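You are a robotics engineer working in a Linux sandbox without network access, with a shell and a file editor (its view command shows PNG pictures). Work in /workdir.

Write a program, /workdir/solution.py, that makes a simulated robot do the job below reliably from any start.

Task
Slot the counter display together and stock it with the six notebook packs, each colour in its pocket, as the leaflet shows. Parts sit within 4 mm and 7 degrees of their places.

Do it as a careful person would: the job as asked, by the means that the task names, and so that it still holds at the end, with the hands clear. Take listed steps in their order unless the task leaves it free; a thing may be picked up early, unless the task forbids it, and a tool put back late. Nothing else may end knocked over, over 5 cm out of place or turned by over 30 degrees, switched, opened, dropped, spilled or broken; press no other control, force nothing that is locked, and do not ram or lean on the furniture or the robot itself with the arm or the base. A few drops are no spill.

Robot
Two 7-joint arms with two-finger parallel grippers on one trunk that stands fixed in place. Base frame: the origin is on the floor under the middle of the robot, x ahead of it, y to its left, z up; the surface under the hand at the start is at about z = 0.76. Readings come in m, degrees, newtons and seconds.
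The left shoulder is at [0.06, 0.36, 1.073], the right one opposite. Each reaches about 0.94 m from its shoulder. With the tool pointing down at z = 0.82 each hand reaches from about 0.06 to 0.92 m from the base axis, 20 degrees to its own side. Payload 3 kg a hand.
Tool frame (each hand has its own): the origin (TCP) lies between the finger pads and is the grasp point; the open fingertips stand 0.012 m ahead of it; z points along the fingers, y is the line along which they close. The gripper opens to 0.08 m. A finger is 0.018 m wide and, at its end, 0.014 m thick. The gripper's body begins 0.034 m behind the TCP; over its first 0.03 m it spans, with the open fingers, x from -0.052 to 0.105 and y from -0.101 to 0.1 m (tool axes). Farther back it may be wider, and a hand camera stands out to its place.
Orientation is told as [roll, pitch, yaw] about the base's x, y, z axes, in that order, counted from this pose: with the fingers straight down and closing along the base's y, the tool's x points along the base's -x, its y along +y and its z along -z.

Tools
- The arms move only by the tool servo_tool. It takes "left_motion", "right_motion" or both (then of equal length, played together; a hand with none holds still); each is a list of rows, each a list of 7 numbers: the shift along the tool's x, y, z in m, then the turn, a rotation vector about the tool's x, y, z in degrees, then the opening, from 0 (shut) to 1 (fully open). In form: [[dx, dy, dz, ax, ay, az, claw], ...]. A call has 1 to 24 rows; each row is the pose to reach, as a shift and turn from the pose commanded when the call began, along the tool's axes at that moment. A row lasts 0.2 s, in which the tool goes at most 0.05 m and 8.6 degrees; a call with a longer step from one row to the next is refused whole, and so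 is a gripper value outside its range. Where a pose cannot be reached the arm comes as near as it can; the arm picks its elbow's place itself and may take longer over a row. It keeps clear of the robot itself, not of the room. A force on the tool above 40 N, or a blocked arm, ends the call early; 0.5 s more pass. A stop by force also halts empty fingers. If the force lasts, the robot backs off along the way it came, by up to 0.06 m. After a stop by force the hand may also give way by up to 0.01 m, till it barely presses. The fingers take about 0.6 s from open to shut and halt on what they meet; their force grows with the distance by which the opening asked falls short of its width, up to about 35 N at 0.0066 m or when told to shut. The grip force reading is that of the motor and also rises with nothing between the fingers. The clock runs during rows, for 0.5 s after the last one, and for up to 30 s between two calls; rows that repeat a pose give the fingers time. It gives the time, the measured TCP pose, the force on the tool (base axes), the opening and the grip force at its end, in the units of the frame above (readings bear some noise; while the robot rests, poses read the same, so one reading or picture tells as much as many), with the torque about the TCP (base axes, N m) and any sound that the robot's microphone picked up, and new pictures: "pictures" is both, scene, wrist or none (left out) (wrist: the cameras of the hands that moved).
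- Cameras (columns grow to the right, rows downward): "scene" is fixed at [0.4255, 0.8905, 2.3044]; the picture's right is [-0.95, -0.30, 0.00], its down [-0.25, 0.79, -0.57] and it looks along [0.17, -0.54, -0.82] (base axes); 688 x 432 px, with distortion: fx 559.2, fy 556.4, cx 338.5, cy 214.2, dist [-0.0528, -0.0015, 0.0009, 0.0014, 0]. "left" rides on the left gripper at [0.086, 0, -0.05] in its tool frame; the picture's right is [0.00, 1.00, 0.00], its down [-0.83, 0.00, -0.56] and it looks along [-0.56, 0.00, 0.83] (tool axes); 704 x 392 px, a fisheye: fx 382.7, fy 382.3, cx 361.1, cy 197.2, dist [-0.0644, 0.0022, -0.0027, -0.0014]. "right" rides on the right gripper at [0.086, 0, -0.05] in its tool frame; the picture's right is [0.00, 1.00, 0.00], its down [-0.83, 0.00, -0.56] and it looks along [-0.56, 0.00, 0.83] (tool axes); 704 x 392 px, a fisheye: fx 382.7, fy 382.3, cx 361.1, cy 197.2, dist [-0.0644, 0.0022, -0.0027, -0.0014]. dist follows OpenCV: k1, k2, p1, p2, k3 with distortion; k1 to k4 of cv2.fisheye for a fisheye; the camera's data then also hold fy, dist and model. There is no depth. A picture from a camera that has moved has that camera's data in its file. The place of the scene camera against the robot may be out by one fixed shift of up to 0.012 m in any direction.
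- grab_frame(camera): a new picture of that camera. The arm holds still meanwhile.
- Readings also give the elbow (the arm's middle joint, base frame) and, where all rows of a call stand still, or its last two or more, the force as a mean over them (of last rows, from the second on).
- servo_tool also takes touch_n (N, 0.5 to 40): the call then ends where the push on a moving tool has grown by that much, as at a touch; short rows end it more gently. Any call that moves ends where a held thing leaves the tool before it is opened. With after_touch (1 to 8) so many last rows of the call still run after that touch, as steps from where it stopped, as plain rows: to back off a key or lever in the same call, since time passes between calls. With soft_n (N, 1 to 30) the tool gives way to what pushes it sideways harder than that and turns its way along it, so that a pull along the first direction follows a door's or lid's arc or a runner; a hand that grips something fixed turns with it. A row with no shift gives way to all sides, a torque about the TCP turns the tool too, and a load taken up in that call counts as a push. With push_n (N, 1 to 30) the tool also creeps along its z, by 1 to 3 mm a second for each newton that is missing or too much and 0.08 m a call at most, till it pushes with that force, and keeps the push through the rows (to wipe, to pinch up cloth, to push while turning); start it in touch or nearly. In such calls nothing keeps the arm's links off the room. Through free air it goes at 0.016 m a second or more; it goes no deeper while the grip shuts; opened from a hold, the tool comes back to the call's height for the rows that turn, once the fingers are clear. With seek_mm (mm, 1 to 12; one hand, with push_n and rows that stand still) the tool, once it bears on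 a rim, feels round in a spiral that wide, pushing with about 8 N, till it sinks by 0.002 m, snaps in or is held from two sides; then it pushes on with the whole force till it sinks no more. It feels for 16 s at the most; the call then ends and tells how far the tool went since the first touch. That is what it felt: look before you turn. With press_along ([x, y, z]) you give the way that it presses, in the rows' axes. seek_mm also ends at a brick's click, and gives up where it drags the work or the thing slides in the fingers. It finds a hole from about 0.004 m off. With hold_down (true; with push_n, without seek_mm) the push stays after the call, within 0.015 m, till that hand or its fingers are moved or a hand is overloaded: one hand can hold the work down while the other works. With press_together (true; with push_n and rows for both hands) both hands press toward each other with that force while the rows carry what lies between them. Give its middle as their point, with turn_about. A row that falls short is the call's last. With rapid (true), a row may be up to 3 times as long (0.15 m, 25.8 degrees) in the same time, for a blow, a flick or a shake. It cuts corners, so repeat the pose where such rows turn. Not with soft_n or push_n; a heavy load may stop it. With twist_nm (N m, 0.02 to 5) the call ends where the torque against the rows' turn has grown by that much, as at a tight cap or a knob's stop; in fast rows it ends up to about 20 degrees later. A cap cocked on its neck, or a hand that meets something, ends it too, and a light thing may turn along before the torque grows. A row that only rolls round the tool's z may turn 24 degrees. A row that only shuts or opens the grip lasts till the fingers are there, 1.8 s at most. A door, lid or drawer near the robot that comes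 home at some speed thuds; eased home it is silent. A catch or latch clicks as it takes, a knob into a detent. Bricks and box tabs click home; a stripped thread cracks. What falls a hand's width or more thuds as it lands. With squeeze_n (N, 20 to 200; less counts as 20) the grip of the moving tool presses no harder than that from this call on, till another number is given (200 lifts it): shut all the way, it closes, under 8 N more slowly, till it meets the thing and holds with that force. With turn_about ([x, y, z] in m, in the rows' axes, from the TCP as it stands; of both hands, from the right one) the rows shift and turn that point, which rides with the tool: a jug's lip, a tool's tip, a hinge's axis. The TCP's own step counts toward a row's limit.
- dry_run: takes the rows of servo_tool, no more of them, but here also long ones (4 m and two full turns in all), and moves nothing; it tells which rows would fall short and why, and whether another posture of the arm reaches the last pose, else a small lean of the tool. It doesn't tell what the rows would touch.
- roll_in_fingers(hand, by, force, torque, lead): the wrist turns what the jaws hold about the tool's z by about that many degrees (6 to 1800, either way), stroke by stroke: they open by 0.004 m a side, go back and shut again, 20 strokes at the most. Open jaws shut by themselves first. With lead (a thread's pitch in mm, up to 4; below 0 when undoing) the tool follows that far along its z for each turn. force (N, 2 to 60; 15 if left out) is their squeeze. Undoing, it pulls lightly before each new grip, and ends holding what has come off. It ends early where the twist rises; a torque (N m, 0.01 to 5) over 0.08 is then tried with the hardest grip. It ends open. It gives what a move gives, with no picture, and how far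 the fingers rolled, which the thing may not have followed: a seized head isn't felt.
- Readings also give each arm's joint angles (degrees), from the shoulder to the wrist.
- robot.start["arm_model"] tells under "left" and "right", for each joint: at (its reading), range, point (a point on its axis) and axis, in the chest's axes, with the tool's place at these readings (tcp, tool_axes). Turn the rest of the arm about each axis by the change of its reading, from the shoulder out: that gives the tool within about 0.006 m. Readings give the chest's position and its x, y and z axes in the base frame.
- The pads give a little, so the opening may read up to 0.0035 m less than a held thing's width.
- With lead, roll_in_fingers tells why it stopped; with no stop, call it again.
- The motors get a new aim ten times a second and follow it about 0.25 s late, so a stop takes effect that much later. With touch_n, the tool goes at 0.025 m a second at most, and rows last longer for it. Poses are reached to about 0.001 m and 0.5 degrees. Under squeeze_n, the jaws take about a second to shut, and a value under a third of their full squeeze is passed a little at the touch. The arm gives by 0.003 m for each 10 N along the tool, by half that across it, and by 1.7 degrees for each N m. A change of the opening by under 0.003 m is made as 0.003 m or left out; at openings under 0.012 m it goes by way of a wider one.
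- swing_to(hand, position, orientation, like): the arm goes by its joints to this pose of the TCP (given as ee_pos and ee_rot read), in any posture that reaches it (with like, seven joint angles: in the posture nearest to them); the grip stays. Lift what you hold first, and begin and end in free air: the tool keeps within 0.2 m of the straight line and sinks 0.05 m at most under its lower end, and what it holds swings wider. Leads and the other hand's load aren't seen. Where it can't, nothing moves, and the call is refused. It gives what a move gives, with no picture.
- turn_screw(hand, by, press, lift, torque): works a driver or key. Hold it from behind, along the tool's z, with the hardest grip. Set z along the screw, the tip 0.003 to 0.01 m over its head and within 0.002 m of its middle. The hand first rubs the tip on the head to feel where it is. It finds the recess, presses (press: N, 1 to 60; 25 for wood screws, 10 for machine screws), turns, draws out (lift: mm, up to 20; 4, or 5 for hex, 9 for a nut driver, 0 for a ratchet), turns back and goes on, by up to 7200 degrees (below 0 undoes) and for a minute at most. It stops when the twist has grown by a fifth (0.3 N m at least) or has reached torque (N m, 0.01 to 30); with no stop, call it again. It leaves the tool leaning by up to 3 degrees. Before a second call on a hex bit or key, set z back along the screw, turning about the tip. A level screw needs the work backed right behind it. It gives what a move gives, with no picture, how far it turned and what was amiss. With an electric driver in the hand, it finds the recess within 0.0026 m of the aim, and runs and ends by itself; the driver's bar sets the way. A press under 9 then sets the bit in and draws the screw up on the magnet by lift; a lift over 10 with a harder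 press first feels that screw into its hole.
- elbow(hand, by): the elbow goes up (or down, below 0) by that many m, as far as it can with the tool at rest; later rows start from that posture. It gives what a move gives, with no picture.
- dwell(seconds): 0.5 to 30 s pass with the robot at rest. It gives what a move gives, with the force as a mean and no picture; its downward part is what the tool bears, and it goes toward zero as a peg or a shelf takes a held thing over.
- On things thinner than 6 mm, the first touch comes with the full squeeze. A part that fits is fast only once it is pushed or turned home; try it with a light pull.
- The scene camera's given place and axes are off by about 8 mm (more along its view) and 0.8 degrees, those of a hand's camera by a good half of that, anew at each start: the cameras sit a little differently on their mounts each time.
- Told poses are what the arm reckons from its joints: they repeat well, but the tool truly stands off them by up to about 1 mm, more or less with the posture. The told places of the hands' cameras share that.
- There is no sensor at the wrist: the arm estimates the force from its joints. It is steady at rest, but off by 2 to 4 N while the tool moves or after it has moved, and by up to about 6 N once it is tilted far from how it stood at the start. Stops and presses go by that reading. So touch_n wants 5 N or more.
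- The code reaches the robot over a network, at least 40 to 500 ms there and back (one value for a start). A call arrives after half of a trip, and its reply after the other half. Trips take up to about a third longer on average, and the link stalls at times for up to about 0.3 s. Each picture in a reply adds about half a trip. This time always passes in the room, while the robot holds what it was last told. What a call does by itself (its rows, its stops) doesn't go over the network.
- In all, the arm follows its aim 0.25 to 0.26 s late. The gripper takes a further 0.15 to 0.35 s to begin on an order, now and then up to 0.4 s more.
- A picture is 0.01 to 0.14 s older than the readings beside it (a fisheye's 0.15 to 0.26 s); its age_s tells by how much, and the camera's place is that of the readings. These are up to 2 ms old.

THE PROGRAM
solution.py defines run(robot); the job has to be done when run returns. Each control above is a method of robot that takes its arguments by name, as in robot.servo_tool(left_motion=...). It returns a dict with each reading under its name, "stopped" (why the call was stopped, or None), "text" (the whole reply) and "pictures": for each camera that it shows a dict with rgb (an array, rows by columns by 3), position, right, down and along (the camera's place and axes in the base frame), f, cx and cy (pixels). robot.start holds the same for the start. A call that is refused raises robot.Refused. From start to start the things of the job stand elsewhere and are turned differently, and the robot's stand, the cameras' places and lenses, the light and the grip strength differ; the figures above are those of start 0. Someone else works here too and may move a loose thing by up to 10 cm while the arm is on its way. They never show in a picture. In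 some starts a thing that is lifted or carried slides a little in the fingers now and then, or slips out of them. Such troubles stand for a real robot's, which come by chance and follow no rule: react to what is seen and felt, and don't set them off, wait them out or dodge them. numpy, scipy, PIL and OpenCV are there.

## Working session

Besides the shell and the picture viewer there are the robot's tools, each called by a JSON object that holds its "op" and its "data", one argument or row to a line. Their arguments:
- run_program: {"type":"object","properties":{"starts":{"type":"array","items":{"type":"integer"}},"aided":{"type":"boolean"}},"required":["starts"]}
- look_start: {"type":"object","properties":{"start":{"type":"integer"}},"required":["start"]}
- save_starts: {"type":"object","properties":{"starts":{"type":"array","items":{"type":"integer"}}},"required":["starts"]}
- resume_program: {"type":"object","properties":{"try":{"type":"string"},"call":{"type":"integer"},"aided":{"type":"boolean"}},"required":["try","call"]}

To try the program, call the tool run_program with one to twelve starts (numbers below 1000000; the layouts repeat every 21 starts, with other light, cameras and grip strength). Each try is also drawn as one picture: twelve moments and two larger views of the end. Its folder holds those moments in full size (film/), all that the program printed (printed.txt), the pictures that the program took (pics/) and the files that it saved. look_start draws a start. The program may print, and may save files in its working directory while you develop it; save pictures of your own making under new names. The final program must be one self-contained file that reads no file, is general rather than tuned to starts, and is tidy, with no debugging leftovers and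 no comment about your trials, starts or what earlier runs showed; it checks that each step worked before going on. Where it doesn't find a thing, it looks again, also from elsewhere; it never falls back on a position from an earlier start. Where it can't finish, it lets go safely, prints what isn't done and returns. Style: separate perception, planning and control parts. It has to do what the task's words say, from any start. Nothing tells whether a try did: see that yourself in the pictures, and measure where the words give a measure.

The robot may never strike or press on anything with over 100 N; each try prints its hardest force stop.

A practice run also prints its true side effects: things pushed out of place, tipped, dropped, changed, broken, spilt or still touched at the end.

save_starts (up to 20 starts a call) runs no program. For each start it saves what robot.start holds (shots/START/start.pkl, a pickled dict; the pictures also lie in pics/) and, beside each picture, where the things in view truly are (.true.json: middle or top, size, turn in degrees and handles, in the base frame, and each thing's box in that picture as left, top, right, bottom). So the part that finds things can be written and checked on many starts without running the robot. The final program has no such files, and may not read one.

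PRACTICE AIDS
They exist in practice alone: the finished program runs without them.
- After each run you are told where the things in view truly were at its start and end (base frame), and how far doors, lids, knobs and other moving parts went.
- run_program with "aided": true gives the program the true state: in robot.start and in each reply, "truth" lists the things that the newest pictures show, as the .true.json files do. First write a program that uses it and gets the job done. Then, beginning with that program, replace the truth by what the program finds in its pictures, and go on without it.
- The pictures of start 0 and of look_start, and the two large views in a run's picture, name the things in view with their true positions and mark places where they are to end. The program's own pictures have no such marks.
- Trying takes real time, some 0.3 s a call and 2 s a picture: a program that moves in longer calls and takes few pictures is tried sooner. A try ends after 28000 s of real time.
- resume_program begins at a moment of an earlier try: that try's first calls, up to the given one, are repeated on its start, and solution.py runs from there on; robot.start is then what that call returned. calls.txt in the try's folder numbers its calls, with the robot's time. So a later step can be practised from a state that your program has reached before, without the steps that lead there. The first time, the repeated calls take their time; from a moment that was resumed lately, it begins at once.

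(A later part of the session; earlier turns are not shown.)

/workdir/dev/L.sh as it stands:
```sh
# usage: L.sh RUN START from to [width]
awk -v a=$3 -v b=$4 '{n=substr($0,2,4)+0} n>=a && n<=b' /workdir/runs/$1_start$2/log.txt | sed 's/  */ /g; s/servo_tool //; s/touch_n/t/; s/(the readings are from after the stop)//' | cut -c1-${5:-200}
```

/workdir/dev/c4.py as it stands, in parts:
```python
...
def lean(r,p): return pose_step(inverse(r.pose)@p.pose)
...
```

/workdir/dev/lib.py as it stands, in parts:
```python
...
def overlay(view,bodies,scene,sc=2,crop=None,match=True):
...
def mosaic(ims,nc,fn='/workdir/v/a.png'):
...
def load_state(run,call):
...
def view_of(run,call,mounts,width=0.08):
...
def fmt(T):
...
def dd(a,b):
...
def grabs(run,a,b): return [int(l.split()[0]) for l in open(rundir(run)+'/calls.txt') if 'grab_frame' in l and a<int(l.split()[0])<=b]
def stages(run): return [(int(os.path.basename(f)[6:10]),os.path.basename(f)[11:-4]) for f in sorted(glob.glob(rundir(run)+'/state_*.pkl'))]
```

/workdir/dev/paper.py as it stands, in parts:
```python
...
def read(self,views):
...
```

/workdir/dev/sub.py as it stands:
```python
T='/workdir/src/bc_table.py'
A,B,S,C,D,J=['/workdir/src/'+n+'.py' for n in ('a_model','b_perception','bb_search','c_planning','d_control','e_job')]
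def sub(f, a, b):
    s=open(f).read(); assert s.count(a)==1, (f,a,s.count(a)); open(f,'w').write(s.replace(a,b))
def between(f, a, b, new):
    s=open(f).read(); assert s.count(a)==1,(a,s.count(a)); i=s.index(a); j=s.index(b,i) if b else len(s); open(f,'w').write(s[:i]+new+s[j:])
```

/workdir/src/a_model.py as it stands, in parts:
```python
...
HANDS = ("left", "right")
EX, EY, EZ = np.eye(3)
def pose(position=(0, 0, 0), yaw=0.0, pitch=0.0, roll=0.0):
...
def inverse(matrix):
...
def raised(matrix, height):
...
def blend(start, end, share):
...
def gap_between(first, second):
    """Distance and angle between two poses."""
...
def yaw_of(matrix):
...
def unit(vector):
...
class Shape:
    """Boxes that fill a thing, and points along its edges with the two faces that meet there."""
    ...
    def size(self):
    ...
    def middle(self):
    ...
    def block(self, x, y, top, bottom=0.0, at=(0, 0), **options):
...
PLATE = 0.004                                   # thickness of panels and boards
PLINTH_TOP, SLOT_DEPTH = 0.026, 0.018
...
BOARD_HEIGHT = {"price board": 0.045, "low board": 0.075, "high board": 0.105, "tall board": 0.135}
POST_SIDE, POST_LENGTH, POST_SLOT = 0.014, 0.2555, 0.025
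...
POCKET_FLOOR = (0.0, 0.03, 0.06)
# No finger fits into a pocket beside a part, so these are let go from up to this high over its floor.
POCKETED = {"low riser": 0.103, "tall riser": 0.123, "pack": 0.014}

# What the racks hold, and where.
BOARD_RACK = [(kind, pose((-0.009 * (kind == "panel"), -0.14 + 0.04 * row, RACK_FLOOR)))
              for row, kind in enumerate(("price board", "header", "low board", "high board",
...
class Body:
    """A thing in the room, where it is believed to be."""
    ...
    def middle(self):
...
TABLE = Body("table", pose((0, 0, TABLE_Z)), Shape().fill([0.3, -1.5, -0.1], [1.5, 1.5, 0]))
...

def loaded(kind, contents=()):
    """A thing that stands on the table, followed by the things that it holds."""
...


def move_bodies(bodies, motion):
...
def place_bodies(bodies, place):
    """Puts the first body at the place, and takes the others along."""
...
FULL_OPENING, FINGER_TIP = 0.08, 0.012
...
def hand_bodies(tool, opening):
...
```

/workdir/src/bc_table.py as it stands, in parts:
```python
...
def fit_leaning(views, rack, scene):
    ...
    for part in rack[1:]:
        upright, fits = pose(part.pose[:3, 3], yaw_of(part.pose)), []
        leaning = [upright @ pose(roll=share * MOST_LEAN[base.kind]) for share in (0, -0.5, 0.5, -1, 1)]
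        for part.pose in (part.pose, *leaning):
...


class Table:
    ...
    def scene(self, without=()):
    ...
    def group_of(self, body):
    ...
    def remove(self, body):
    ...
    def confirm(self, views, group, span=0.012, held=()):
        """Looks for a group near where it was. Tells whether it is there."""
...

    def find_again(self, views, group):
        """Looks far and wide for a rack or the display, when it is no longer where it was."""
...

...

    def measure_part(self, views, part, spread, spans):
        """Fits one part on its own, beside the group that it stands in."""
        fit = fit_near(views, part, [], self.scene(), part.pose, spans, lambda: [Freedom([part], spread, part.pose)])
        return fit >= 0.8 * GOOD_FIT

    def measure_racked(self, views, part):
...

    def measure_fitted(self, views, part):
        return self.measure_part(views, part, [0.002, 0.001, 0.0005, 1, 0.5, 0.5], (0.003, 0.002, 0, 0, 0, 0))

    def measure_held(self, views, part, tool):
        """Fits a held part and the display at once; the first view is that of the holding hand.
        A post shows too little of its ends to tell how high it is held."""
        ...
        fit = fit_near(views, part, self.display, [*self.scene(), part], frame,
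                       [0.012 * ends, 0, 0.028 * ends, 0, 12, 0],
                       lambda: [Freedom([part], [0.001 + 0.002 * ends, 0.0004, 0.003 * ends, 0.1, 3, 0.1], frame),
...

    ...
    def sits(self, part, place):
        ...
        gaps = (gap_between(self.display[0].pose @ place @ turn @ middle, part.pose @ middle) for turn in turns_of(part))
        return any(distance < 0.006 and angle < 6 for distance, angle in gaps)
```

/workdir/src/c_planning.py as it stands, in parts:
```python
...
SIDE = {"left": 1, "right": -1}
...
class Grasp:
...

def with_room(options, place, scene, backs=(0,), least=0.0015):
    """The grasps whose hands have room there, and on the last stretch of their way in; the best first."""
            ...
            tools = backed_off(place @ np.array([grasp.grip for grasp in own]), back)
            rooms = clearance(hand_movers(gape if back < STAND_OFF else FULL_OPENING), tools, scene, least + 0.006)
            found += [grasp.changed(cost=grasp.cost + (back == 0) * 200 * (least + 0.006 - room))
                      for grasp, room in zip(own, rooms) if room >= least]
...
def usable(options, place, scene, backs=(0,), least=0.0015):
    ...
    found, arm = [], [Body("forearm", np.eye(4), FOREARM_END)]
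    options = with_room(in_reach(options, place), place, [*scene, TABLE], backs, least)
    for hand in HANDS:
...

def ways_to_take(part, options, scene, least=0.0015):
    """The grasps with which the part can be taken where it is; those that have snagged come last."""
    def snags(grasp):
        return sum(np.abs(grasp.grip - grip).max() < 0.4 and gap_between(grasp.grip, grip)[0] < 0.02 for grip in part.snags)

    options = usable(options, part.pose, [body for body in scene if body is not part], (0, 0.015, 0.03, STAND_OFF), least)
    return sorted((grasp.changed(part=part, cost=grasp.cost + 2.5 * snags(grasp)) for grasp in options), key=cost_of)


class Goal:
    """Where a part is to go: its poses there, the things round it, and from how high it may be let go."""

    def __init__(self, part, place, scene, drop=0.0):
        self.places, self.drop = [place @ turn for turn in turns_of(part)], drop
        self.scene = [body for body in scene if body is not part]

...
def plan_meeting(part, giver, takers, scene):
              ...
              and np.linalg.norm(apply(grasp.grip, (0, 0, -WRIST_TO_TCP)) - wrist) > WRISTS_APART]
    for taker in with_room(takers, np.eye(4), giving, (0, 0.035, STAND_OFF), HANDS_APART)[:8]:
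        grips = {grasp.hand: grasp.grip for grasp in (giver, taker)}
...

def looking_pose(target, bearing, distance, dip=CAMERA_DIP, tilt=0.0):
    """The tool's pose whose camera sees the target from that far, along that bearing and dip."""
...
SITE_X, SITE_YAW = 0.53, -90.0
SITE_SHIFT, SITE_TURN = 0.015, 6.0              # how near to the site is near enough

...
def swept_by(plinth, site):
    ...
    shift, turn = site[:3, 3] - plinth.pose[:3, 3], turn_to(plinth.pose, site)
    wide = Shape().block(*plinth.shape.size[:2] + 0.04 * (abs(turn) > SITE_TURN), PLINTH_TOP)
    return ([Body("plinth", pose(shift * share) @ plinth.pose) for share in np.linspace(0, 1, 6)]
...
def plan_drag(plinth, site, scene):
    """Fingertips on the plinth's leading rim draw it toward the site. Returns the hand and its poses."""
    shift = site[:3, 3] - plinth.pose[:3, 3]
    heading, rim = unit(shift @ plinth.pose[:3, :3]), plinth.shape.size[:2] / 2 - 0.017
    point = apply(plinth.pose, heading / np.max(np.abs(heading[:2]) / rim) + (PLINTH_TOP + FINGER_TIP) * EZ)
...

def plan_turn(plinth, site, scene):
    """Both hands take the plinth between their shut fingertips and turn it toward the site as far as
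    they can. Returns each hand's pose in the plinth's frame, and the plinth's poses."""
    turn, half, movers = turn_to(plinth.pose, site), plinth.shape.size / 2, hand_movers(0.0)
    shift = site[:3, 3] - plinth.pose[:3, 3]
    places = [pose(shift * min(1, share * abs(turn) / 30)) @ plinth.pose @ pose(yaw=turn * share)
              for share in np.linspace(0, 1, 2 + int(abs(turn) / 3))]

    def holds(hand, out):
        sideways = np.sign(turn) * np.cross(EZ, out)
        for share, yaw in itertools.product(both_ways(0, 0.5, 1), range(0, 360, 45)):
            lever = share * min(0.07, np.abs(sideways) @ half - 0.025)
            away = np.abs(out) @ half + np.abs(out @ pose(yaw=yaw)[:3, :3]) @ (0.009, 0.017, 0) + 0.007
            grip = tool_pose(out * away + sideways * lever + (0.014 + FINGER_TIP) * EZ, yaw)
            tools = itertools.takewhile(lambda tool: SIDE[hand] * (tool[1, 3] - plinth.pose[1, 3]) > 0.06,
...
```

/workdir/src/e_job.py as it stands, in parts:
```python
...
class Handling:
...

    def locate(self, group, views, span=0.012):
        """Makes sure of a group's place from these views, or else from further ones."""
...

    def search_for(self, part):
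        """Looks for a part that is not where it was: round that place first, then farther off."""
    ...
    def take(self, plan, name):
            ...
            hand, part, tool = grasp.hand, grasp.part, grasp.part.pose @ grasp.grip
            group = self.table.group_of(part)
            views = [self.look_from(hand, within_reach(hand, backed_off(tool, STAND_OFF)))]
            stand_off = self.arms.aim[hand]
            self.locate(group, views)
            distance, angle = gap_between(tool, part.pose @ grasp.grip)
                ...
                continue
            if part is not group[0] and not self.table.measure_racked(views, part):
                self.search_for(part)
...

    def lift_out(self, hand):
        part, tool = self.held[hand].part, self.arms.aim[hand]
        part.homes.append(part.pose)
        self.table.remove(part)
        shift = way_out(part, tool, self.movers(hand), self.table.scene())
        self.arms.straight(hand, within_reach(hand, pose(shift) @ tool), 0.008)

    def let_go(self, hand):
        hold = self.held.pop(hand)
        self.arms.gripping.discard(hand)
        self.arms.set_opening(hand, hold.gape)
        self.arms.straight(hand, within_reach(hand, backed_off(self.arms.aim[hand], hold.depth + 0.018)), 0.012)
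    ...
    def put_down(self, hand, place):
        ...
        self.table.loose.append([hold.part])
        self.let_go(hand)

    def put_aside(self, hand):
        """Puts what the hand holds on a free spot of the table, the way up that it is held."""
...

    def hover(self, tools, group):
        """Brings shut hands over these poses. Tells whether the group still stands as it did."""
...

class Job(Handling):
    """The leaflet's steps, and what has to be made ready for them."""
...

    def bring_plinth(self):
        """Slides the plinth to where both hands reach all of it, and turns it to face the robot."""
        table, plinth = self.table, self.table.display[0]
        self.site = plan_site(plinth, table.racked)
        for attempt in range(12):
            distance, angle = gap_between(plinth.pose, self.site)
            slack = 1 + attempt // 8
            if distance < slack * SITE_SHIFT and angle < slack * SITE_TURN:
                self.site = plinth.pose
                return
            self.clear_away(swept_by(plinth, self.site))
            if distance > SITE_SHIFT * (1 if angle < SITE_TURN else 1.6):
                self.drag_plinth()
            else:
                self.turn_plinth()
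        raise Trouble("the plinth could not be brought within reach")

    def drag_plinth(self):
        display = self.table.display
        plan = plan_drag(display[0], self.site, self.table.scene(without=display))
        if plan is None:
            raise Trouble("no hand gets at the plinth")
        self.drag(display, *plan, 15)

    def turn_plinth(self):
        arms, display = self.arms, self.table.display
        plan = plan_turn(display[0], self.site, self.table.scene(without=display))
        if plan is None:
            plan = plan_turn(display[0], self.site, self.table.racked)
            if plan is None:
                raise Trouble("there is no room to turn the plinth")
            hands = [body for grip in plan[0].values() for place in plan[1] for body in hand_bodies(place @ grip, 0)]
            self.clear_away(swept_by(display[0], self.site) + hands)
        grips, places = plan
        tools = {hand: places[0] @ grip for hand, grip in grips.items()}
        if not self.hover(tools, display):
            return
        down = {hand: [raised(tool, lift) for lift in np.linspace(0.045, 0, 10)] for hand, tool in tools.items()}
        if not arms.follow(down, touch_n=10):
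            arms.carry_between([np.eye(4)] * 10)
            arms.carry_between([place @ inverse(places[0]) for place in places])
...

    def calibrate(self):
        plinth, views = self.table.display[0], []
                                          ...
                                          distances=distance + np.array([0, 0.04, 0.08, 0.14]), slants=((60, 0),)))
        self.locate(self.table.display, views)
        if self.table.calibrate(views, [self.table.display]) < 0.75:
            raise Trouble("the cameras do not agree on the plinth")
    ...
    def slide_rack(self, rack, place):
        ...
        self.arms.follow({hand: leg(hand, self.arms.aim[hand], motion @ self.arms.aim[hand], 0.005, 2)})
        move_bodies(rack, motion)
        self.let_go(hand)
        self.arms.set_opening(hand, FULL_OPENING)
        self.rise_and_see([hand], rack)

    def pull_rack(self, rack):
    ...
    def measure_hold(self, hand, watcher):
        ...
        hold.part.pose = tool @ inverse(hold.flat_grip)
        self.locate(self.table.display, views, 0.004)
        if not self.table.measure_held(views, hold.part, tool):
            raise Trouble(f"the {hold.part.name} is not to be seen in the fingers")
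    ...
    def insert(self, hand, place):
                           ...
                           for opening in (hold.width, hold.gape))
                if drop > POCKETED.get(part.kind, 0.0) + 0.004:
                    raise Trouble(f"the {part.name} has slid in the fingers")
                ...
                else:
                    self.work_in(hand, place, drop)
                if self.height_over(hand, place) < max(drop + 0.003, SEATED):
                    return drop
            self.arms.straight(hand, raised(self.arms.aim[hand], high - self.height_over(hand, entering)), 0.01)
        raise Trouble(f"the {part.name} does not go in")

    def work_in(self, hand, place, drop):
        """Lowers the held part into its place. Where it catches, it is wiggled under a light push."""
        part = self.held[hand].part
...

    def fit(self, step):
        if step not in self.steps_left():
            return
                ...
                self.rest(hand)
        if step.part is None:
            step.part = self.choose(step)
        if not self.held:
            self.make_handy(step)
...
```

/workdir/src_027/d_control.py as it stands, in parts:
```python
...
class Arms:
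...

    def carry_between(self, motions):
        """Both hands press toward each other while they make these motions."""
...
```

```bash
cd /workdir; bash dev/L.sh 028 25 470 535 190 | grep -vE "^\S* *\S* \S* \. " | head -40; cp -r src src_028
```

```text
[ 470 877.3] held True moved (-1.78 -0.24 0.50 | -0.14 0.10 -0.00) disp (-0.02 0.00 -0.02 | -0.11 0.06 -0.00) rel (-2.3 -67.3 116.2 | -0.03 0.04 -0.05) sup 0.77 0.90
[ 474 882.2] held True moved (-0.26 0.40 -0.19 | -0.09 -0.06 -0.04) disp (-0.02 -0.02 -0.09 | -0.05 0.03 0.02) rel (-0.3 -66.9 75.6 | -0.04 0.02 -0.15) sup 0.81 0.93
[ 480 894.0] lower 54.0 left 3.8
[ 480 894.0] inserted, height 0.3 drop 0.0
[ 485 898.5] part price board True (0.87 -0.36 0.48 | -0.11 0.12 -0.16) sup 0.94
[ 485 898.5] ===== fit low board
[ 488 903.7] confirm board rack True (-0.27 -1.54 -0.00 | 0.00 0.00 0.12) sup 0.64
[ 488 903.7] part low board True (0.25 0.55 0.00 | 0.39 -0.00 0.02) sup 0.60
[ 493 912.7] close_on low board left (-68.0 0.0 74.0 | 0.00 0.00 0.00) tool (604.9 394.1 840.0 | 0.14 -0.00 -88.96) True w 0.0032
[ 493 912.7] lift low board left
[ 498 919.0] held True moved (-18.46 0.72 -0.46 | 0.06 0.63 0.03) disp (-0.02 -0.09 -0.11 | -0.10 0.03 -0.01) rel (-17.8 -29.7 145.7 | 0.27 0.60 -0.23) sup 0.74 0.85
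[ 502 923.8] held True moved (0.69 0.60 1.03 | 0.05 -0.64 -0.00) disp (0.08 -0.05 0.10 | -0.13 -0.02 -0.01) rel (0.2 -30.0 106.9 | 0.18 -0.49 -0.15) sup 0.79 0.88
[ 508 937.7] lower 83.4 left 4.0
[ 508 937.7] inserted, height 0.5 drop 0.0
[ 513 941.9] part low board True (0.33 -0.28 0.80 | 0.41 0.02 -0.28) sup 0.93
[ 513 941.9] ===== fit high board
[ 515 945.9] part high board True (-0.46 0.54 0.00 | 0.27 0.00 0.14) sup 0.69
[ 522 958.0] close_on high board left (-68.0 0.0 77.0 | 0.00 0.00 0.00) tool (650.5 397.1 842.7 | -3.94 0.00 -88.72) True w 0.004
[ 522 958.0] lift high board left
[ 527 964.5] held True moved (-17.21 0.57 2.38 | 0.23 0.66 -0.02) disp (-0.05 -0.08 0.02 | -0.13 0.06 -0.00) rel (-16.3 7.4 177.3 | 0.55 0.90 -0.01) sup 0.49 0.88
[ 531 969.4] held True moved (0.44 0.69 -0.54 | 0.23 -0.00 0.04) disp (0.01 -0.03 0.08 | -0.12 0.02 0.02) rel (0.1 8.1 134.7 | 0.05 0.24 0.04) sup 0.59 0.85
[ 535 974.0] Trouble: the high board has slid in the fingers
[ 535 974.0] RECOVER
[ 535 974.0] ===== fit high board
[ 535 974.0] HANDOVER from left
[ 535 974.0] Trouble: the high board cannot be handed over
[ 535 974.0] RECOVER
[ 535 974.0] ===== fit high board
[ 535 974.0] HANDOVER from left
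[ 535 974.0] Trouble: the high board cannot be handed over
[ 535 974.0] RECOVER
[ 535 974.0] ===== fit high board
[ 535 974.0] HANDOVER from left
[ 535 974.0] Trouble: the high board cannot be handed over
[ 535 974.0] RECOVER
[ 535 974.0] ===== fit high board
[ 535 974.0] HANDOVER from left
[ 535 974.0] Trouble: the high board cannot be handed over
[ 535 974.0] GAVE UP on high board the high board cannot be handed over
```

```bash
cd /workdir; cat > /tmp/e1.py <<'E'
exec(open('/workdir/dev/sub.py').read())
# ---------- model
sub(A,'''# No finger fits into a pocket beside a part, so these are let go from up to this high over its floor.
POCKETED = {"low riser": 0.103, "tall riser": 0.123, "pack": 0.014}
''','''# No finger fits into a pocket beside a part, so these are let go from up to this high over its floor.
POCKETED = {"low riser": 0.103, "tall riser": 0.123, "pack": 0.014}
# A part that has slid in the fingers may be let go higher still, while its place already guides it.
GUIDED = {**dict.fromkeys(BOARD_HEIGHT, 0.02), "pack": 0.02}
''')
sub(A,'''def loaded(kind, contents=()):''','''def stood_up(place):
    """The pose of a part that leans a little, set upright on its foot. Other poses stay."""
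    return pose(place[:3, 3], yaw_of(place)) if place[2, 2] > np.cos(np.radians(7)) else place


def leans(post):
    return post.pose[2, 2] < np.cos(np.radians(1.2))


def loaded(kind, contents=()):''')
# ---------- table
sub(T,'upright, fits = pose(part.pose[:3, 3], yaw_of(part.pose)), []\n        leaning = [upright @ pose(','fits = []\n        leaning = [stood_up(part.pose) @ pose(')
sub(T,'''    def find_again(self, views, group):''','''    def track(self, views, group, start):
        """Looks for a group that was slid, all along its way from the start to where it should be."""
        end = group[0].pose
        distance, angle = gap_between(start, end)
        shares = np.linspace(0, 1, 2 + int(max(distance / 0.035, angle / 14)))
        hunt(views, group, self.scene(without=group), [blend(start, end, share) for share in shares], 0.025, 8)

    def find_again(self, views, group):''')
sub(T,'''    def measure_part(self, views, part, spread, spans):
        """Fits one part on its own, beside the group that it stands in."""
        fit = fit_near(views, part, [], self.scene(), part.pose, spans, lambda: [Freedom([part], spread, part.pose)])
''','''    def measure_part(self, views, part, spread, spans):
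        """Fits one part on its own, beside the group that it stands in."""
        fit = fit_near(views, part, [], self.scene(), part.pose, spans, lambda: [Freedom([part], spread, part.pose)])
''')
sub(T,'''    def measure_fitted(self, views, part):
''','''    def measure_fitted(self, views, part):
        """A post has hardly any play in its hole, but enough to lean."""
        if part.kind == "post":
            return self.measure_part(views, part, [0.0003, 0.0003, 0.0003, 1, 1, 0.5], (0, 0, 0, 3, 3, 0))
''')
sub(T,'[0.012 * ends, 0, 0.028 * ends, 0, 12, 0]','[0.02 * ends, 0, 0.028 * ends, 0, 12, 0]')
sub(T,'''        return any(distance < 0.006 and angle < 6 for distance, angle in gaps)''','''        return any(distance < (0.008 if part.kind == "post" else 0.0045) and angle < 6 for distance, angle in gaps)''')
# ---------- planning
between(C,'def ways_to_take(part','class Goal:','''def ways_to_take(part, options, scene, least=0.0015):
    """The grasps with which the part can be taken where it is; those that have snagged come last.
    A board that leans toward the part gives way to the fingers."""
    def snags(grasp):
        return sum(np.abs(grasp.grip - grip).max() < 0.4 and gap_between(grasp.grip, grip)[0] < 0.02 for grip in part.snags)

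    leaning = [body for body in scene if body is not part and body.shape.size[1] == PLATE and leans(body)]
    firm = [body for body in scene if body is not part and body not in leaning]
    firm += [Body(body.kind, stood_up(body.pose)) for body in leaning]
    options = usable(options, part.pose, firm, (0, 0.015, 0.03, STAND_OFF), least)
    options = with_room(options, part.pose, leaning, least=-0.006, ample=least)
    return sorted((grasp.changed(part=part, cost=grasp.cost + 2.5 * snags(grasp)) for grasp in options), key=cost_of)


''')
sub(C,'''def with_room(options, place, scene, backs=(0,), least=0.0015):''','''def with_room(options, place, scene, backs=(0,), least=0.0015, ample=0.0075):''')
sub(C,'''tools, scene, least + 0.006)
            found += [grasp.changed(cost=grasp.cost + (back == 0) * 200 * (least + 0.006 - room))''','''tools, scene, ample)
            found += [grasp.changed(cost=grasp.cost + (back == 0) * 200 * (ample - room))''')
sub(C,'options = with_room(in_reach(options, place), place, [*scene, TABLE], backs, least)','options = with_room(in_reach(options, place), place, [*scene, TABLE], backs, least, least + 0.006)')
sub(C,'(0, 0.035, STAND_OFF), HANDS_APART)[:8]','(0, 0.035, STAND_OFF), HANDS_APART, HANDS_APART + 0.006)[:8]')
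sub(A,'def leans(post):\n    return post.pose','def leans(part):\n    return part.pose')
sub(C,'SITE_SHIFT, SITE_TURN = 0.015, 6.0 ','SITE_SHIFT, SITE_TURN = 0.018, 6.0 ')
sub(C,'''    """Fingertips on the plinth's leading rim draw it toward the site. Returns the hand and its poses."""
    shift = site[:3, 3] - plinth.pose[:3, 3]
''','''    """Fingertips on the plinth's leading rim draw it toward the site; it lags a little behind them.
    Returns the hand and its poses."""
    shift = 1.06 * (site[:3, 3] - plinth.pose[:3, 3])
''')
sub(C,'''def plan_turn(plinth, site, scene):
    """Both hands take the plinth between their shut fingertips and turn it toward the site as far as
    they can. Returns each hand's pose in the plinth's frame, and the plinth's poses."""''','''def plan_carry(plinth, site, scene):
    """Both hands take the plinth between their shut fingertips, and slide and turn it toward the site
    as far as they can. Returns each hand's pose in the plinth's frame, and the plinth's poses."""''')
sub(C,'''    places = [pose(shift * min(1, share * abs(turn) / 30)) @ plinth.pose @ pose(yaw=turn * share)
              for share in np.linspace(0, 1, 2 + int(abs(turn) / 3))]
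''','''    places = [pose(shift * min(1, share * max(1, abs(turn) / 30))) @ plinth.pose @ pose(yaw=turn * share)
              for share in np.linspace(0, 1, 3 + int(abs(turn) / 3 + np.linalg.norm(shift) / 0.01))]
''')
sub(C,"sideways = np.sign(turn) * np.cross(EZ, out)","sideways = np.copysign(1, turn) * np.cross(EZ, out)")
sub(C,"@ (0.009, 0.017, 0) + 0.007\n","@ (0.009, 0.017, 0) + 0.011\n")
sub(C,'''    wide = Shape().block(*plinth.shape.size[:2] + 0.04 * (abs(turn) > SITE_TURN), PLINTH_TOP)''','''    wide = Shape().block(*plinth.shape.size[:2] + 0.04 * (abs(turn) > SITE_TURN), PLINTH_TOP)''')
sub(C,'''def looking_pose(''','''def plan_true_up(post, place, scene):
    """A wide grasp round the top of a leaning post, were it upright, that closes along its lean."""
    closing = np.argmax(np.abs((inverse(place) @ post.pose)[:2, 2]))
    options = [grasp.changed(width=0.032) for grasp in all_grasps("post")
               if abs(grasp.grip[closing, 1]) > 0.9 and grasp.grip[2, 3] > POST_LENGTH - 0.02]
    return next(iter(usable(options, place, scene, (0, STAND_OFF))), None)


def looking_pose(''')
# ---------- control
sub(D,'''    def carry_between(self''','''    def draw(self, hand, shifts, newtons):
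        """Presses down on what the hand touches while it makes these shifts."""
        path = [pose(shift) @ self.aim[hand] for shift in shifts]
        self.follow({hand: path[:1] * 2 + path}, push_n=newtons, press_along=(-self.aim[hand][2, :3]).tolist())
        self.aim[hand] = self.tool(hand)

    def carry_between(self''')
# ---------- job
between(J,'    def locate(self, group','    def search_for(','''    def locate(self, body, views, span=0.012):
        """Makes sure of the place of the body and its group from these views, or else from further ones."""
        group = self.table.group_of(body)
        if self.table.confirm(views, group, span, [body for hand in self.held for body in self.hand_at(hand)[2:]]):
            return
        if group in self.table.loose:
            self.search_for(body)
            return
        views = []
        for view in self.look_round(group[0].middle):
            views.append(view)
            if self.table.find_again(views, group):
                return
        raise Trouble(f"the {group[0].name} is lost")

''')
sub(J,'''            group = self.table.group_of(part)
            views = [self.look_from(hand, within_reach(hand, backed_off(tool, STAND_OFF)))]
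            stand_off = self.arms.aim[hand]
            self.locate(group, views)''','''            views = [self.look_from(hand, within_reach(hand, backed_off(tool, STAND_OFF)))]
            stand_off = self.arms.aim[hand]
            self.locate(part, views)''')
sub(J,'if part is not group[0] and not self.table.measure_racked(views, part):','if part in self.table.racked and not self.table.measure_racked(views, part):')
between(J,'    def lift_out(self','    def let_go(','''    def lift_out(self, hand):
        """A part that leans is wedged in its rack, and so it is set upright first."""
        arms, part = self.arms, self.held[hand].part
        part.homes.append(part.pose)
        self.table.remove(part)
        tool = within_reach(hand, stood_up(part.pose) @ inverse(part.pose) @ arms.aim[hand])
        part.pose = stood_up(part.pose)
        lifted = within_reach(hand, pose(way_out(part, tool, self.movers(hand), self.table.scene())) @ tool)
        arms.travel(hand, leg(hand, arms.aim[hand], tool, 0.003, 1.2) + [tool] + leg(hand, tool, lifted, 0.008))

''')
between(J,'    def hover(self','class Job(','''    def overlook(self, body):
        """A view of the whole of a thing on the table, from the nearer hand."""
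        return self.look_at("left" if body.middle[1] > 0 else "right", body.middle, (25, 50, 0, 75),
                            distances=(0.3, 0.35, 0.4, 0.46), slants=((62, 0), (50, 0)))

    def hover(self, tools):
        """Brings shut hands over these poses. Two hands need their plain postures to come close together."""
        for hand in HANDS:
            if hand not in tools or len(tools) > 1:
                self.rest(hand, afresh=hand in tools)
        for hand, tool in tools.items():
            self.arms.set_opening(hand, 0)
            self.go(hand, raised(tool, 0.05), make_way=False)

    def rise_and_see(self, hands, body, place):
        """Lifts the hands off a thing that they were to slide to that place, and sees how far it came."""
        aim, group, start = self.arms.aim, self.table.group_of(body), body.pose
        self.arms.follow({hand: [raised(aim[hand], lift) for lift in (0.01, 0.04, 0.07)] for hand in hands})
        aim.update({hand: self.arms.tool(hand) for hand in hands})
        place_bodies(group, place)
        views = [self.overlook(body)]
        self.table.track(views, group, start)
        self.locate(body, views)

    def drag(self, body, hand, tools, newtons):
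        """Draws a thing over the table with shut fingertips on its top."""
        arms = self.arms
        self.hover({hand: tools[0]})
        arms.straight(hand, raised(tools[0], 0.008))
        touched = self.lower(hand, 0.016, 6) > 0.001
        start = arms.tool(hand)
        if touched:
            arms.draw(hand, [tool[:3, 3] - tools[0][:3, 3] for tool in tools], newtons)
        self.rise_and_see([hand], body, pose((arms.tool(hand) - start)[:3, 3] * (1, 1, 0)) @ body.pose)

    def nudge(self, part):
        """Draws a part to where it can be gripped. Tells whether there was a way to."""
        plan = plan_nudge(part, self.table.scene())
        if plan is not None:
            self.drag(part, *plan, 6)
        return plan is not None


''')
between(J,'    def bring_plinth(self','    def calibrate(self','''    def bring_plinth(self):
        """Slides the plinth to where both hands reach all of it, and turns it to face the robot."""
        table, plinth = self.table, self.table.display[0]
        self.site = plan_site(plinth, table.racked)
        for attempt in range(10):
            distance, angle = gap_between(plinth.pose, self.site)
            slack = 1 + attempt // 6
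            if distance < slack * SITE_SHIFT and angle < slack * SITE_TURN:
                self.site = plinth.pose
                return
            self.clear_away(swept_by(plinth, self.site))
            if attempt == 0:
                self.locate(plinth, [self.overlook(plinth)])
            plan = plan_carry(plinth, self.site, table.racked) if distance < 0.09 else None
            if plan is None:
                self.drag_plinth()
            else:
                self.carry_plinth(plan)
        raise Trouble("the plinth could not be brought within reach")

    def drag_plinth(self):
        display = self.table.display
        plan = plan_drag(display[0], self.site, self.table.scene(without=display))
        if plan is None:
            raise Trouble("no hand gets at the plinth")
        self.drag(display[0], *plan, 16)

    def carry_plinth(self, plan):
        """Follows a plan that has room among the risers, or else sets them aside for the given one."""
        arms, plinth = self.arms, self.table.display[0]
        grips, places = plan_carry(plinth, self.site, self.table.scene(without=[plinth])) or plan
        if grips is plan[0]:
            hands = [body for grip in grips.values() for place in places for body in hand_bodies(place @ grip, 0)]
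            self.clear_away(swept_by(plinth, self.site) + hands)
        tools = {hand: places[0] @ grip for hand, grip in grips.items()}
        self.hover(tools)
        down = {hand: [raised(tool, lift) for lift in np.linspace(0.045, 0, 10)] for hand, tool in tools.items()}
        if not arms.follow(down, touch_n=10):
            arms.carry_between([np.eye(4)] * 12)
            arms.carry_between([place @ inverse(places[0]) for place in places])
            apart = unit(arms.tool("left")[:3, 3] - arms.tool("right")[:3, 3])
            arms.follow({hand: [pose(apart * SIDE[hand] * 0.008) @ arms.aim[hand]] * 2 for hand in HANDS})
        self.rise_and_see(HANDS, plinth, places[-1])

''')
sub(J,'        self.locate(self.table.display, views)\n','        self.locate(plinth, views)\n')
sub(J,'''        move_bodies(rack, motion)
        self.let_go(hand)
        self.arms.set_opening(hand, FULL_OPENING)
        self.rise_and_see([hand], rack)
''','''        self.let_go(hand)
        self.rise_and_see([hand], rack[0], place)
''')
sub(J,'''        self.locate(self.table.display, views, 0.004)
        if not self.table.measure_held''','''        self.locate(self.table.display[0], views, 0.004)
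        if not self.table.measure_held''')
sub(J,'if drop > POCKETED.get(part.kind, 0.0) + 0.004:','if drop > POCKETED.get(part.kind, 0.0) + GUIDED.get(part.kind, 0.004):')
sub(J,'''                    self.work_in(hand, place, drop)
                if self.height_over(hand, place) < max(drop + 0.003, SEATED):
                    return drop
            self.arms.straight(hand, raised(self.arms.aim[hand], high - self.height_over(hand, entering)), 0.01)
''','''                    self.work_in(hand, place, drop)
                upset = part.kind == "header" and self.posts_upset([self.view(hand), self.view(OTHER[hand])])
                if not upset and self.height_over(hand, place) < max(drop + 0.003, SEATED):
                    return drop
            self.arms.straight(hand, raised(self.arms.aim[hand], high - self.height_over(hand, entering)), 0.01)
            if part.kind == "header" and self.leaning_posts():
                raise Trouble("a post leans")
''')
sub(J,'''        self.locate(self.table.display, views, 0.004)
        if not (self.table.measure_fitted''','''        self.locate(self.table.display[0], views, 0.004)
        if not (self.table.measure_fitted''')
sub(J,'''    def fit(self, step):
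''','''    def leaning_posts(self):
        return [step for step in self.steps if step.name == "post" and step.part in self.table.display and leans(step.part)]

    def posts_upset(self, views):
        """Measures the posts afresh. Tells whether one of them leans."""
        for post in self.table.display:
            if post.kind == "post":
                self.table.measure_fitted(views, post)
        return bool(self.leaning_posts())

    def true_up(self, step):
        """Sets a leaning post upright between the fingers, without gripping it."""
        arms, table, post = self.arms, self.table, step.part
        place = table.display[0].pose @ step.place
        for hand in self.held:
            self.rest(hand)
        grasp = plan_true_up(post, place, table.scene(without=[post]), [hand for hand in HANDS if hand not in self.held])
        if grasp is None:
            raise Trouble("no hand gets at the leaning post")
        hand, tool = grasp.hand, place @ grasp.grip
        self.go(hand, backed_off(tool, STAND_OFF))
        arms.set_opening(hand, grasp.gape)
        if not arms.probe(hand, np.outer(cautious_steps(STAND_OFF, [STAND_OFF]), tool[:3, 2])):
            for opening in (POST_SIDE + 0.008, POST_SIDE + 0.002, grasp.gape):
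                arms.set_opening(hand, opening)
            post.pose = max((place @ turn for turn in turns_of(post)), key=lambda turned: np.sum(turned * post.pose))
        arms.straight(hand, backed_off(tool, STAND_OFF), 0.012)
        self.check(step, [self.look_at(hand, post.middle + 0.05 * EZ, (bearing, bearing - 15, bearing + 15))
                          for bearing in (100, 15)])

    def fit(self, step):
''')
sub(J,'''        if step.part is None:
            step.part = self.choose(step)
''','''        for leaning in self.leaning_posts():
            self.true_up(leaning)
        if self.leaning_posts():
            raise Trouble("a post leans")
        if step.part is None:
            step.part = self.choose(step)
''')
sub(C,'def plan_true_up(post, place, scene):','def plan_true_up(post, place, scene, hands):')
sub(C,'''               if abs(grasp.grip[closing, 1]) > 0.9 and grasp.grip[2, 3] > POST_LENGTH - 0.02]''','''               if grasp.hand in hands and abs(grasp.grip[closing, 1]) > 0.9 and grasp.grip[2, 3] > POST_LENGTH - 0.02]''')
E
python /tmp/e1.py && cat > dev/h1.py <<'E'
exec(open('/workdir/dev/lib.py').read())
import re
for run in sys.argv[1:]:
    st=stages(run)
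    for (c0,n0),(c1,n1) in zip(st,st[1:]):
        if n0=='fit_post' and n1.startswith('fit'):
            job=load_state(run,c1); t=job.table
            steps=[s for s in job.steps if s.name=='post' and s.part in t.display]
            if not steps: continue
            s=steps[-1]; g=grabs(run,c1-3,c1)[-2:]
            if len(g)<2: continue
            views=[view_of(run,c,t.mounts) for c in g]
            s.part.pose=t.display[0].pose@s.place
            ok=t.measure_fitted(views,s.part)
            print(run,c1,ok,dd(t.display[0].pose@s.place,s.part.pose),'%.2f'%support(views,[s.part],t.scene()),leans(s.part),end='')
            if leans(s.part):
                g=plan_true_up(s.part,t.display[0].pose@s.place,t.scene([s.part]),HANDS); print(g and (g.hand,fmt(t.display[0].pose@s.place@g.grip@DOWN)),end='')
            print()
E
python dev/h1.py 028_start29 028_start30 028_start25 028_start26 028_start21 027_start15 027_start18 027_start19 027_start22 027_start28
```

```text
028_start29 753 True (-0.64 0.00 -0.03 | -0.06 2.62 0.31) 0.80 True('left', '(665.7 17.4 1011.5 | -0.00 -0.00 -97.95)')
028_start29 800 True (0.02 -0.02 0.02 | 0.13 -0.00 0.03) 0.69 False
028_start30 939 True (0.02 -0.01 0.00 | 0.05 -2.40 0.01) 0.43 True('right', '(606.3 -117.3 1011.5 | 0.00 0.00 89.82)')
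028_start25 1003 True (-0.46 0.94 -0.26 | -0.03 -0.09 0.42) 0.86 False
028_start25 1050 True (-0.58 0.66 -0.28 | -0.07 -0.23 -0.05) 0.79 False
028_start26 918 True (-0.77 0.61 -0.16 | -0.55 -0.43 0.12) 0.72 False
028_start26 949 True (-0.74 0.61 -0.14 | -0.40 -0.46 0.23) 0.78 False
028_start21 1108 True (-0.03 -0.14 -0.19 | 0.03 -0.03 -0.06) 0.79 False
028_start21 1146 True (0.35 0.07 -0.07 | -0.16 -0.11 -0.28) 0.74 False
027_start15 700 True (-0.49 0.66 -0.26 | -0.24 -0.38 0.49) 0.76 False
027_start15 761 True (-0.54 0.06 -0.16 | -0.25 -0.09 -0.11) 0.77 False
027_start18 807 True (-0.51 0.24 0.11 | -0.06 -0.84 0.09) 0.79 False
027_start18 838 True (-0.35 0.20 -0.02 | -0.18 -0.38 0.04) 0.76 False
027_start19 737 True (-0.60 0.08 -0.25 | 0.02 -0.00 0.19) 0.90 False
027_start19 764 True (-0.36 0.07 -0.07 | 0.03 0.18 0.20) 0.77 False
027_start22 797 True (-0.63 0.11 0.00 | -0.11 0.03 -0.03) 0.51 False
027_start22 850 True (-0.38 0.06 0.02 | -0.14 -0.76 -0.13) 0.60 False
027_start28 737 True (-0.64 -0.12 -0.37 | -0.12 -0.44 0.21) 0.85 False
027_start28 764 True (-0.62 0.03 -0.20 | -0.02 -0.10 -0.19) 0.71 False
```

```bash
cd /workdir; cat > dev/h2.py <<'E'
exec(open('/workdir/dev/lib.py').read())
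run='028_start30'; job=load_state(run,939); t=job.table
for b in t.display: print(b.name, fmt(inverse(t.display[0].pose)@b.pose))
ims=[overlay(view_of(run,c,t.mounts),t.display,t.scene(),sc=1.4) for c in (938,939,957,958)]
mosaic(ims,2)
E
python dev/h2.py | tail -9; bash dev/L.sh 028 30 880 939 170 | grep -vE "^\S* *\S* \S* \. " | cut -c1-190
```

```text
tall riser (55.6 27.2 25.8 | -0.23 -0.05 179.93)
blue pack (-54.4 -47.2 26.0 | 0.32 -0.02 -0.29)
orange pack (55.7 -47.3 25.9 | 0.31 -0.19 -0.28)
red pack (-52.6 -9.8 56.2 | -0.06 -0.54 0.15)
green pack (56.5 -10.0 56.2 | 0.21 -0.11 -0.20)
pink pack (-53.5 27.9 86.3 | -0.00 -0.50 0.09)
purple pack (55.5 28.1 86.3 | 0.27 -0.01 -0.04)
post (-55.0 74.5 8.0 | 0.00 0.00 90.00)
post (55.0 71.0 8.1 | -0.04 -0.72 -90.21)
[ 885 1700.6] held True moved (-0.16 -1.29 -0.01 | 0.07 0.02 -0.01) disp (0.07 -0.31 0.20 | -0.20 -0.03 0.00) rel (-57.5 71.2 35.3 | 8.29 7.78 90.68) sup 0.86 0.85
[ 890 1710.5] lower 12.7 left 3.9
[ 892 1714.6] lower 4.0 left -0.9
[ 894 1721.3] lower 14.9 left 4.1
[ 894 1721.3] inserted, height 0.6 drop 0.0
[ 897 1725.7] Trouble: the right hand fell short of its goal
[ 897 1725.7] TRAVEL FAIL right (599.7 -7.0 991.7 | 0.11 23.02 -180.00) -> (577.0 -6.9 1045.1 | 0.11 23.02 -180.00) at (590.2 -6.2 1015.2 | 0.40 22.80 180.00) q [25.1, 14
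[ 897 1725.7] RECOVER
[ 903 1737.2] unwind left [7.8, -35.8, -37.9, 147.7, -23.4, 63.9, -14.0] -> [12.7, -38.6, -42.3, 147.5, -27.2, 65.6, -11.0] 1.9s
[ 906 1746.1] unwind right [-24.4, -28.9, -8.6, 148.9, -4.5, 59.9, -29.4] -> [13.3, -39.0, -42.7, 147.6, -27.9, 65.9, -9.9] 2.0s
[ 906 1746.1] ===== fit post
[ 906 1746.1] ===== fit post
[ 910 1754.5] confirm post stand True (0.26 1.47 0.00 | -0.00 -0.00 0.32) sup 0.63
[ 910 1754.5] part post True (0.02 -0.03 -0.00 | 0.00 0.00 0.03) sup 0.44
[ 915 1765.5] close_on post right (0.0 0.0 227.5 | 0.00 36.00 -180.00) tool (945.7 -354.6 991.5 | -0.20 36.00 154.53) True w 0.0136
[ 915 1765.5] lift post right
[ 921 1778.1] confirm plinth True (-1.54 2.04 -0.19 | 0.20 0.03 0.03) sup 0.61
[ 921 1778.1] held True moved (-2.50 -0.09 0.47 | -0.02 -0.18 -0.01) disp (0.19 -0.20 0.03 | -0.12 -0.10 -0.08) rel (52.5 72.7 76.7 | -8.28 -8.23 -89.29) sup 0.67 0.85
[ 925 1784.8] held True moved (-0.50 -0.00 0.01 | -0.01 0.12 -0.01) disp (0.20 -0.25 -0.02 | -0.09 -0.08 -0.02) rel (53.0 72.0 35.7 | -7.81 -8.09 -89.43) sup 0.67 0.81
[ 930 1794.8] lower 13.9 left 4.8
[ 932 1798.7] lower 3.7 left -0.3
[ 934 1805.1] lower 15.0 left 3.9
[ 934 1805.1] inserted, height 0.4 drop 0.0
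[ 939 1810.4] part post True (3.55 -0.01 0.08 | -0.04 -0.72 -0.21) sup 0.68
[ 939 1810.4] ===== fit header
```

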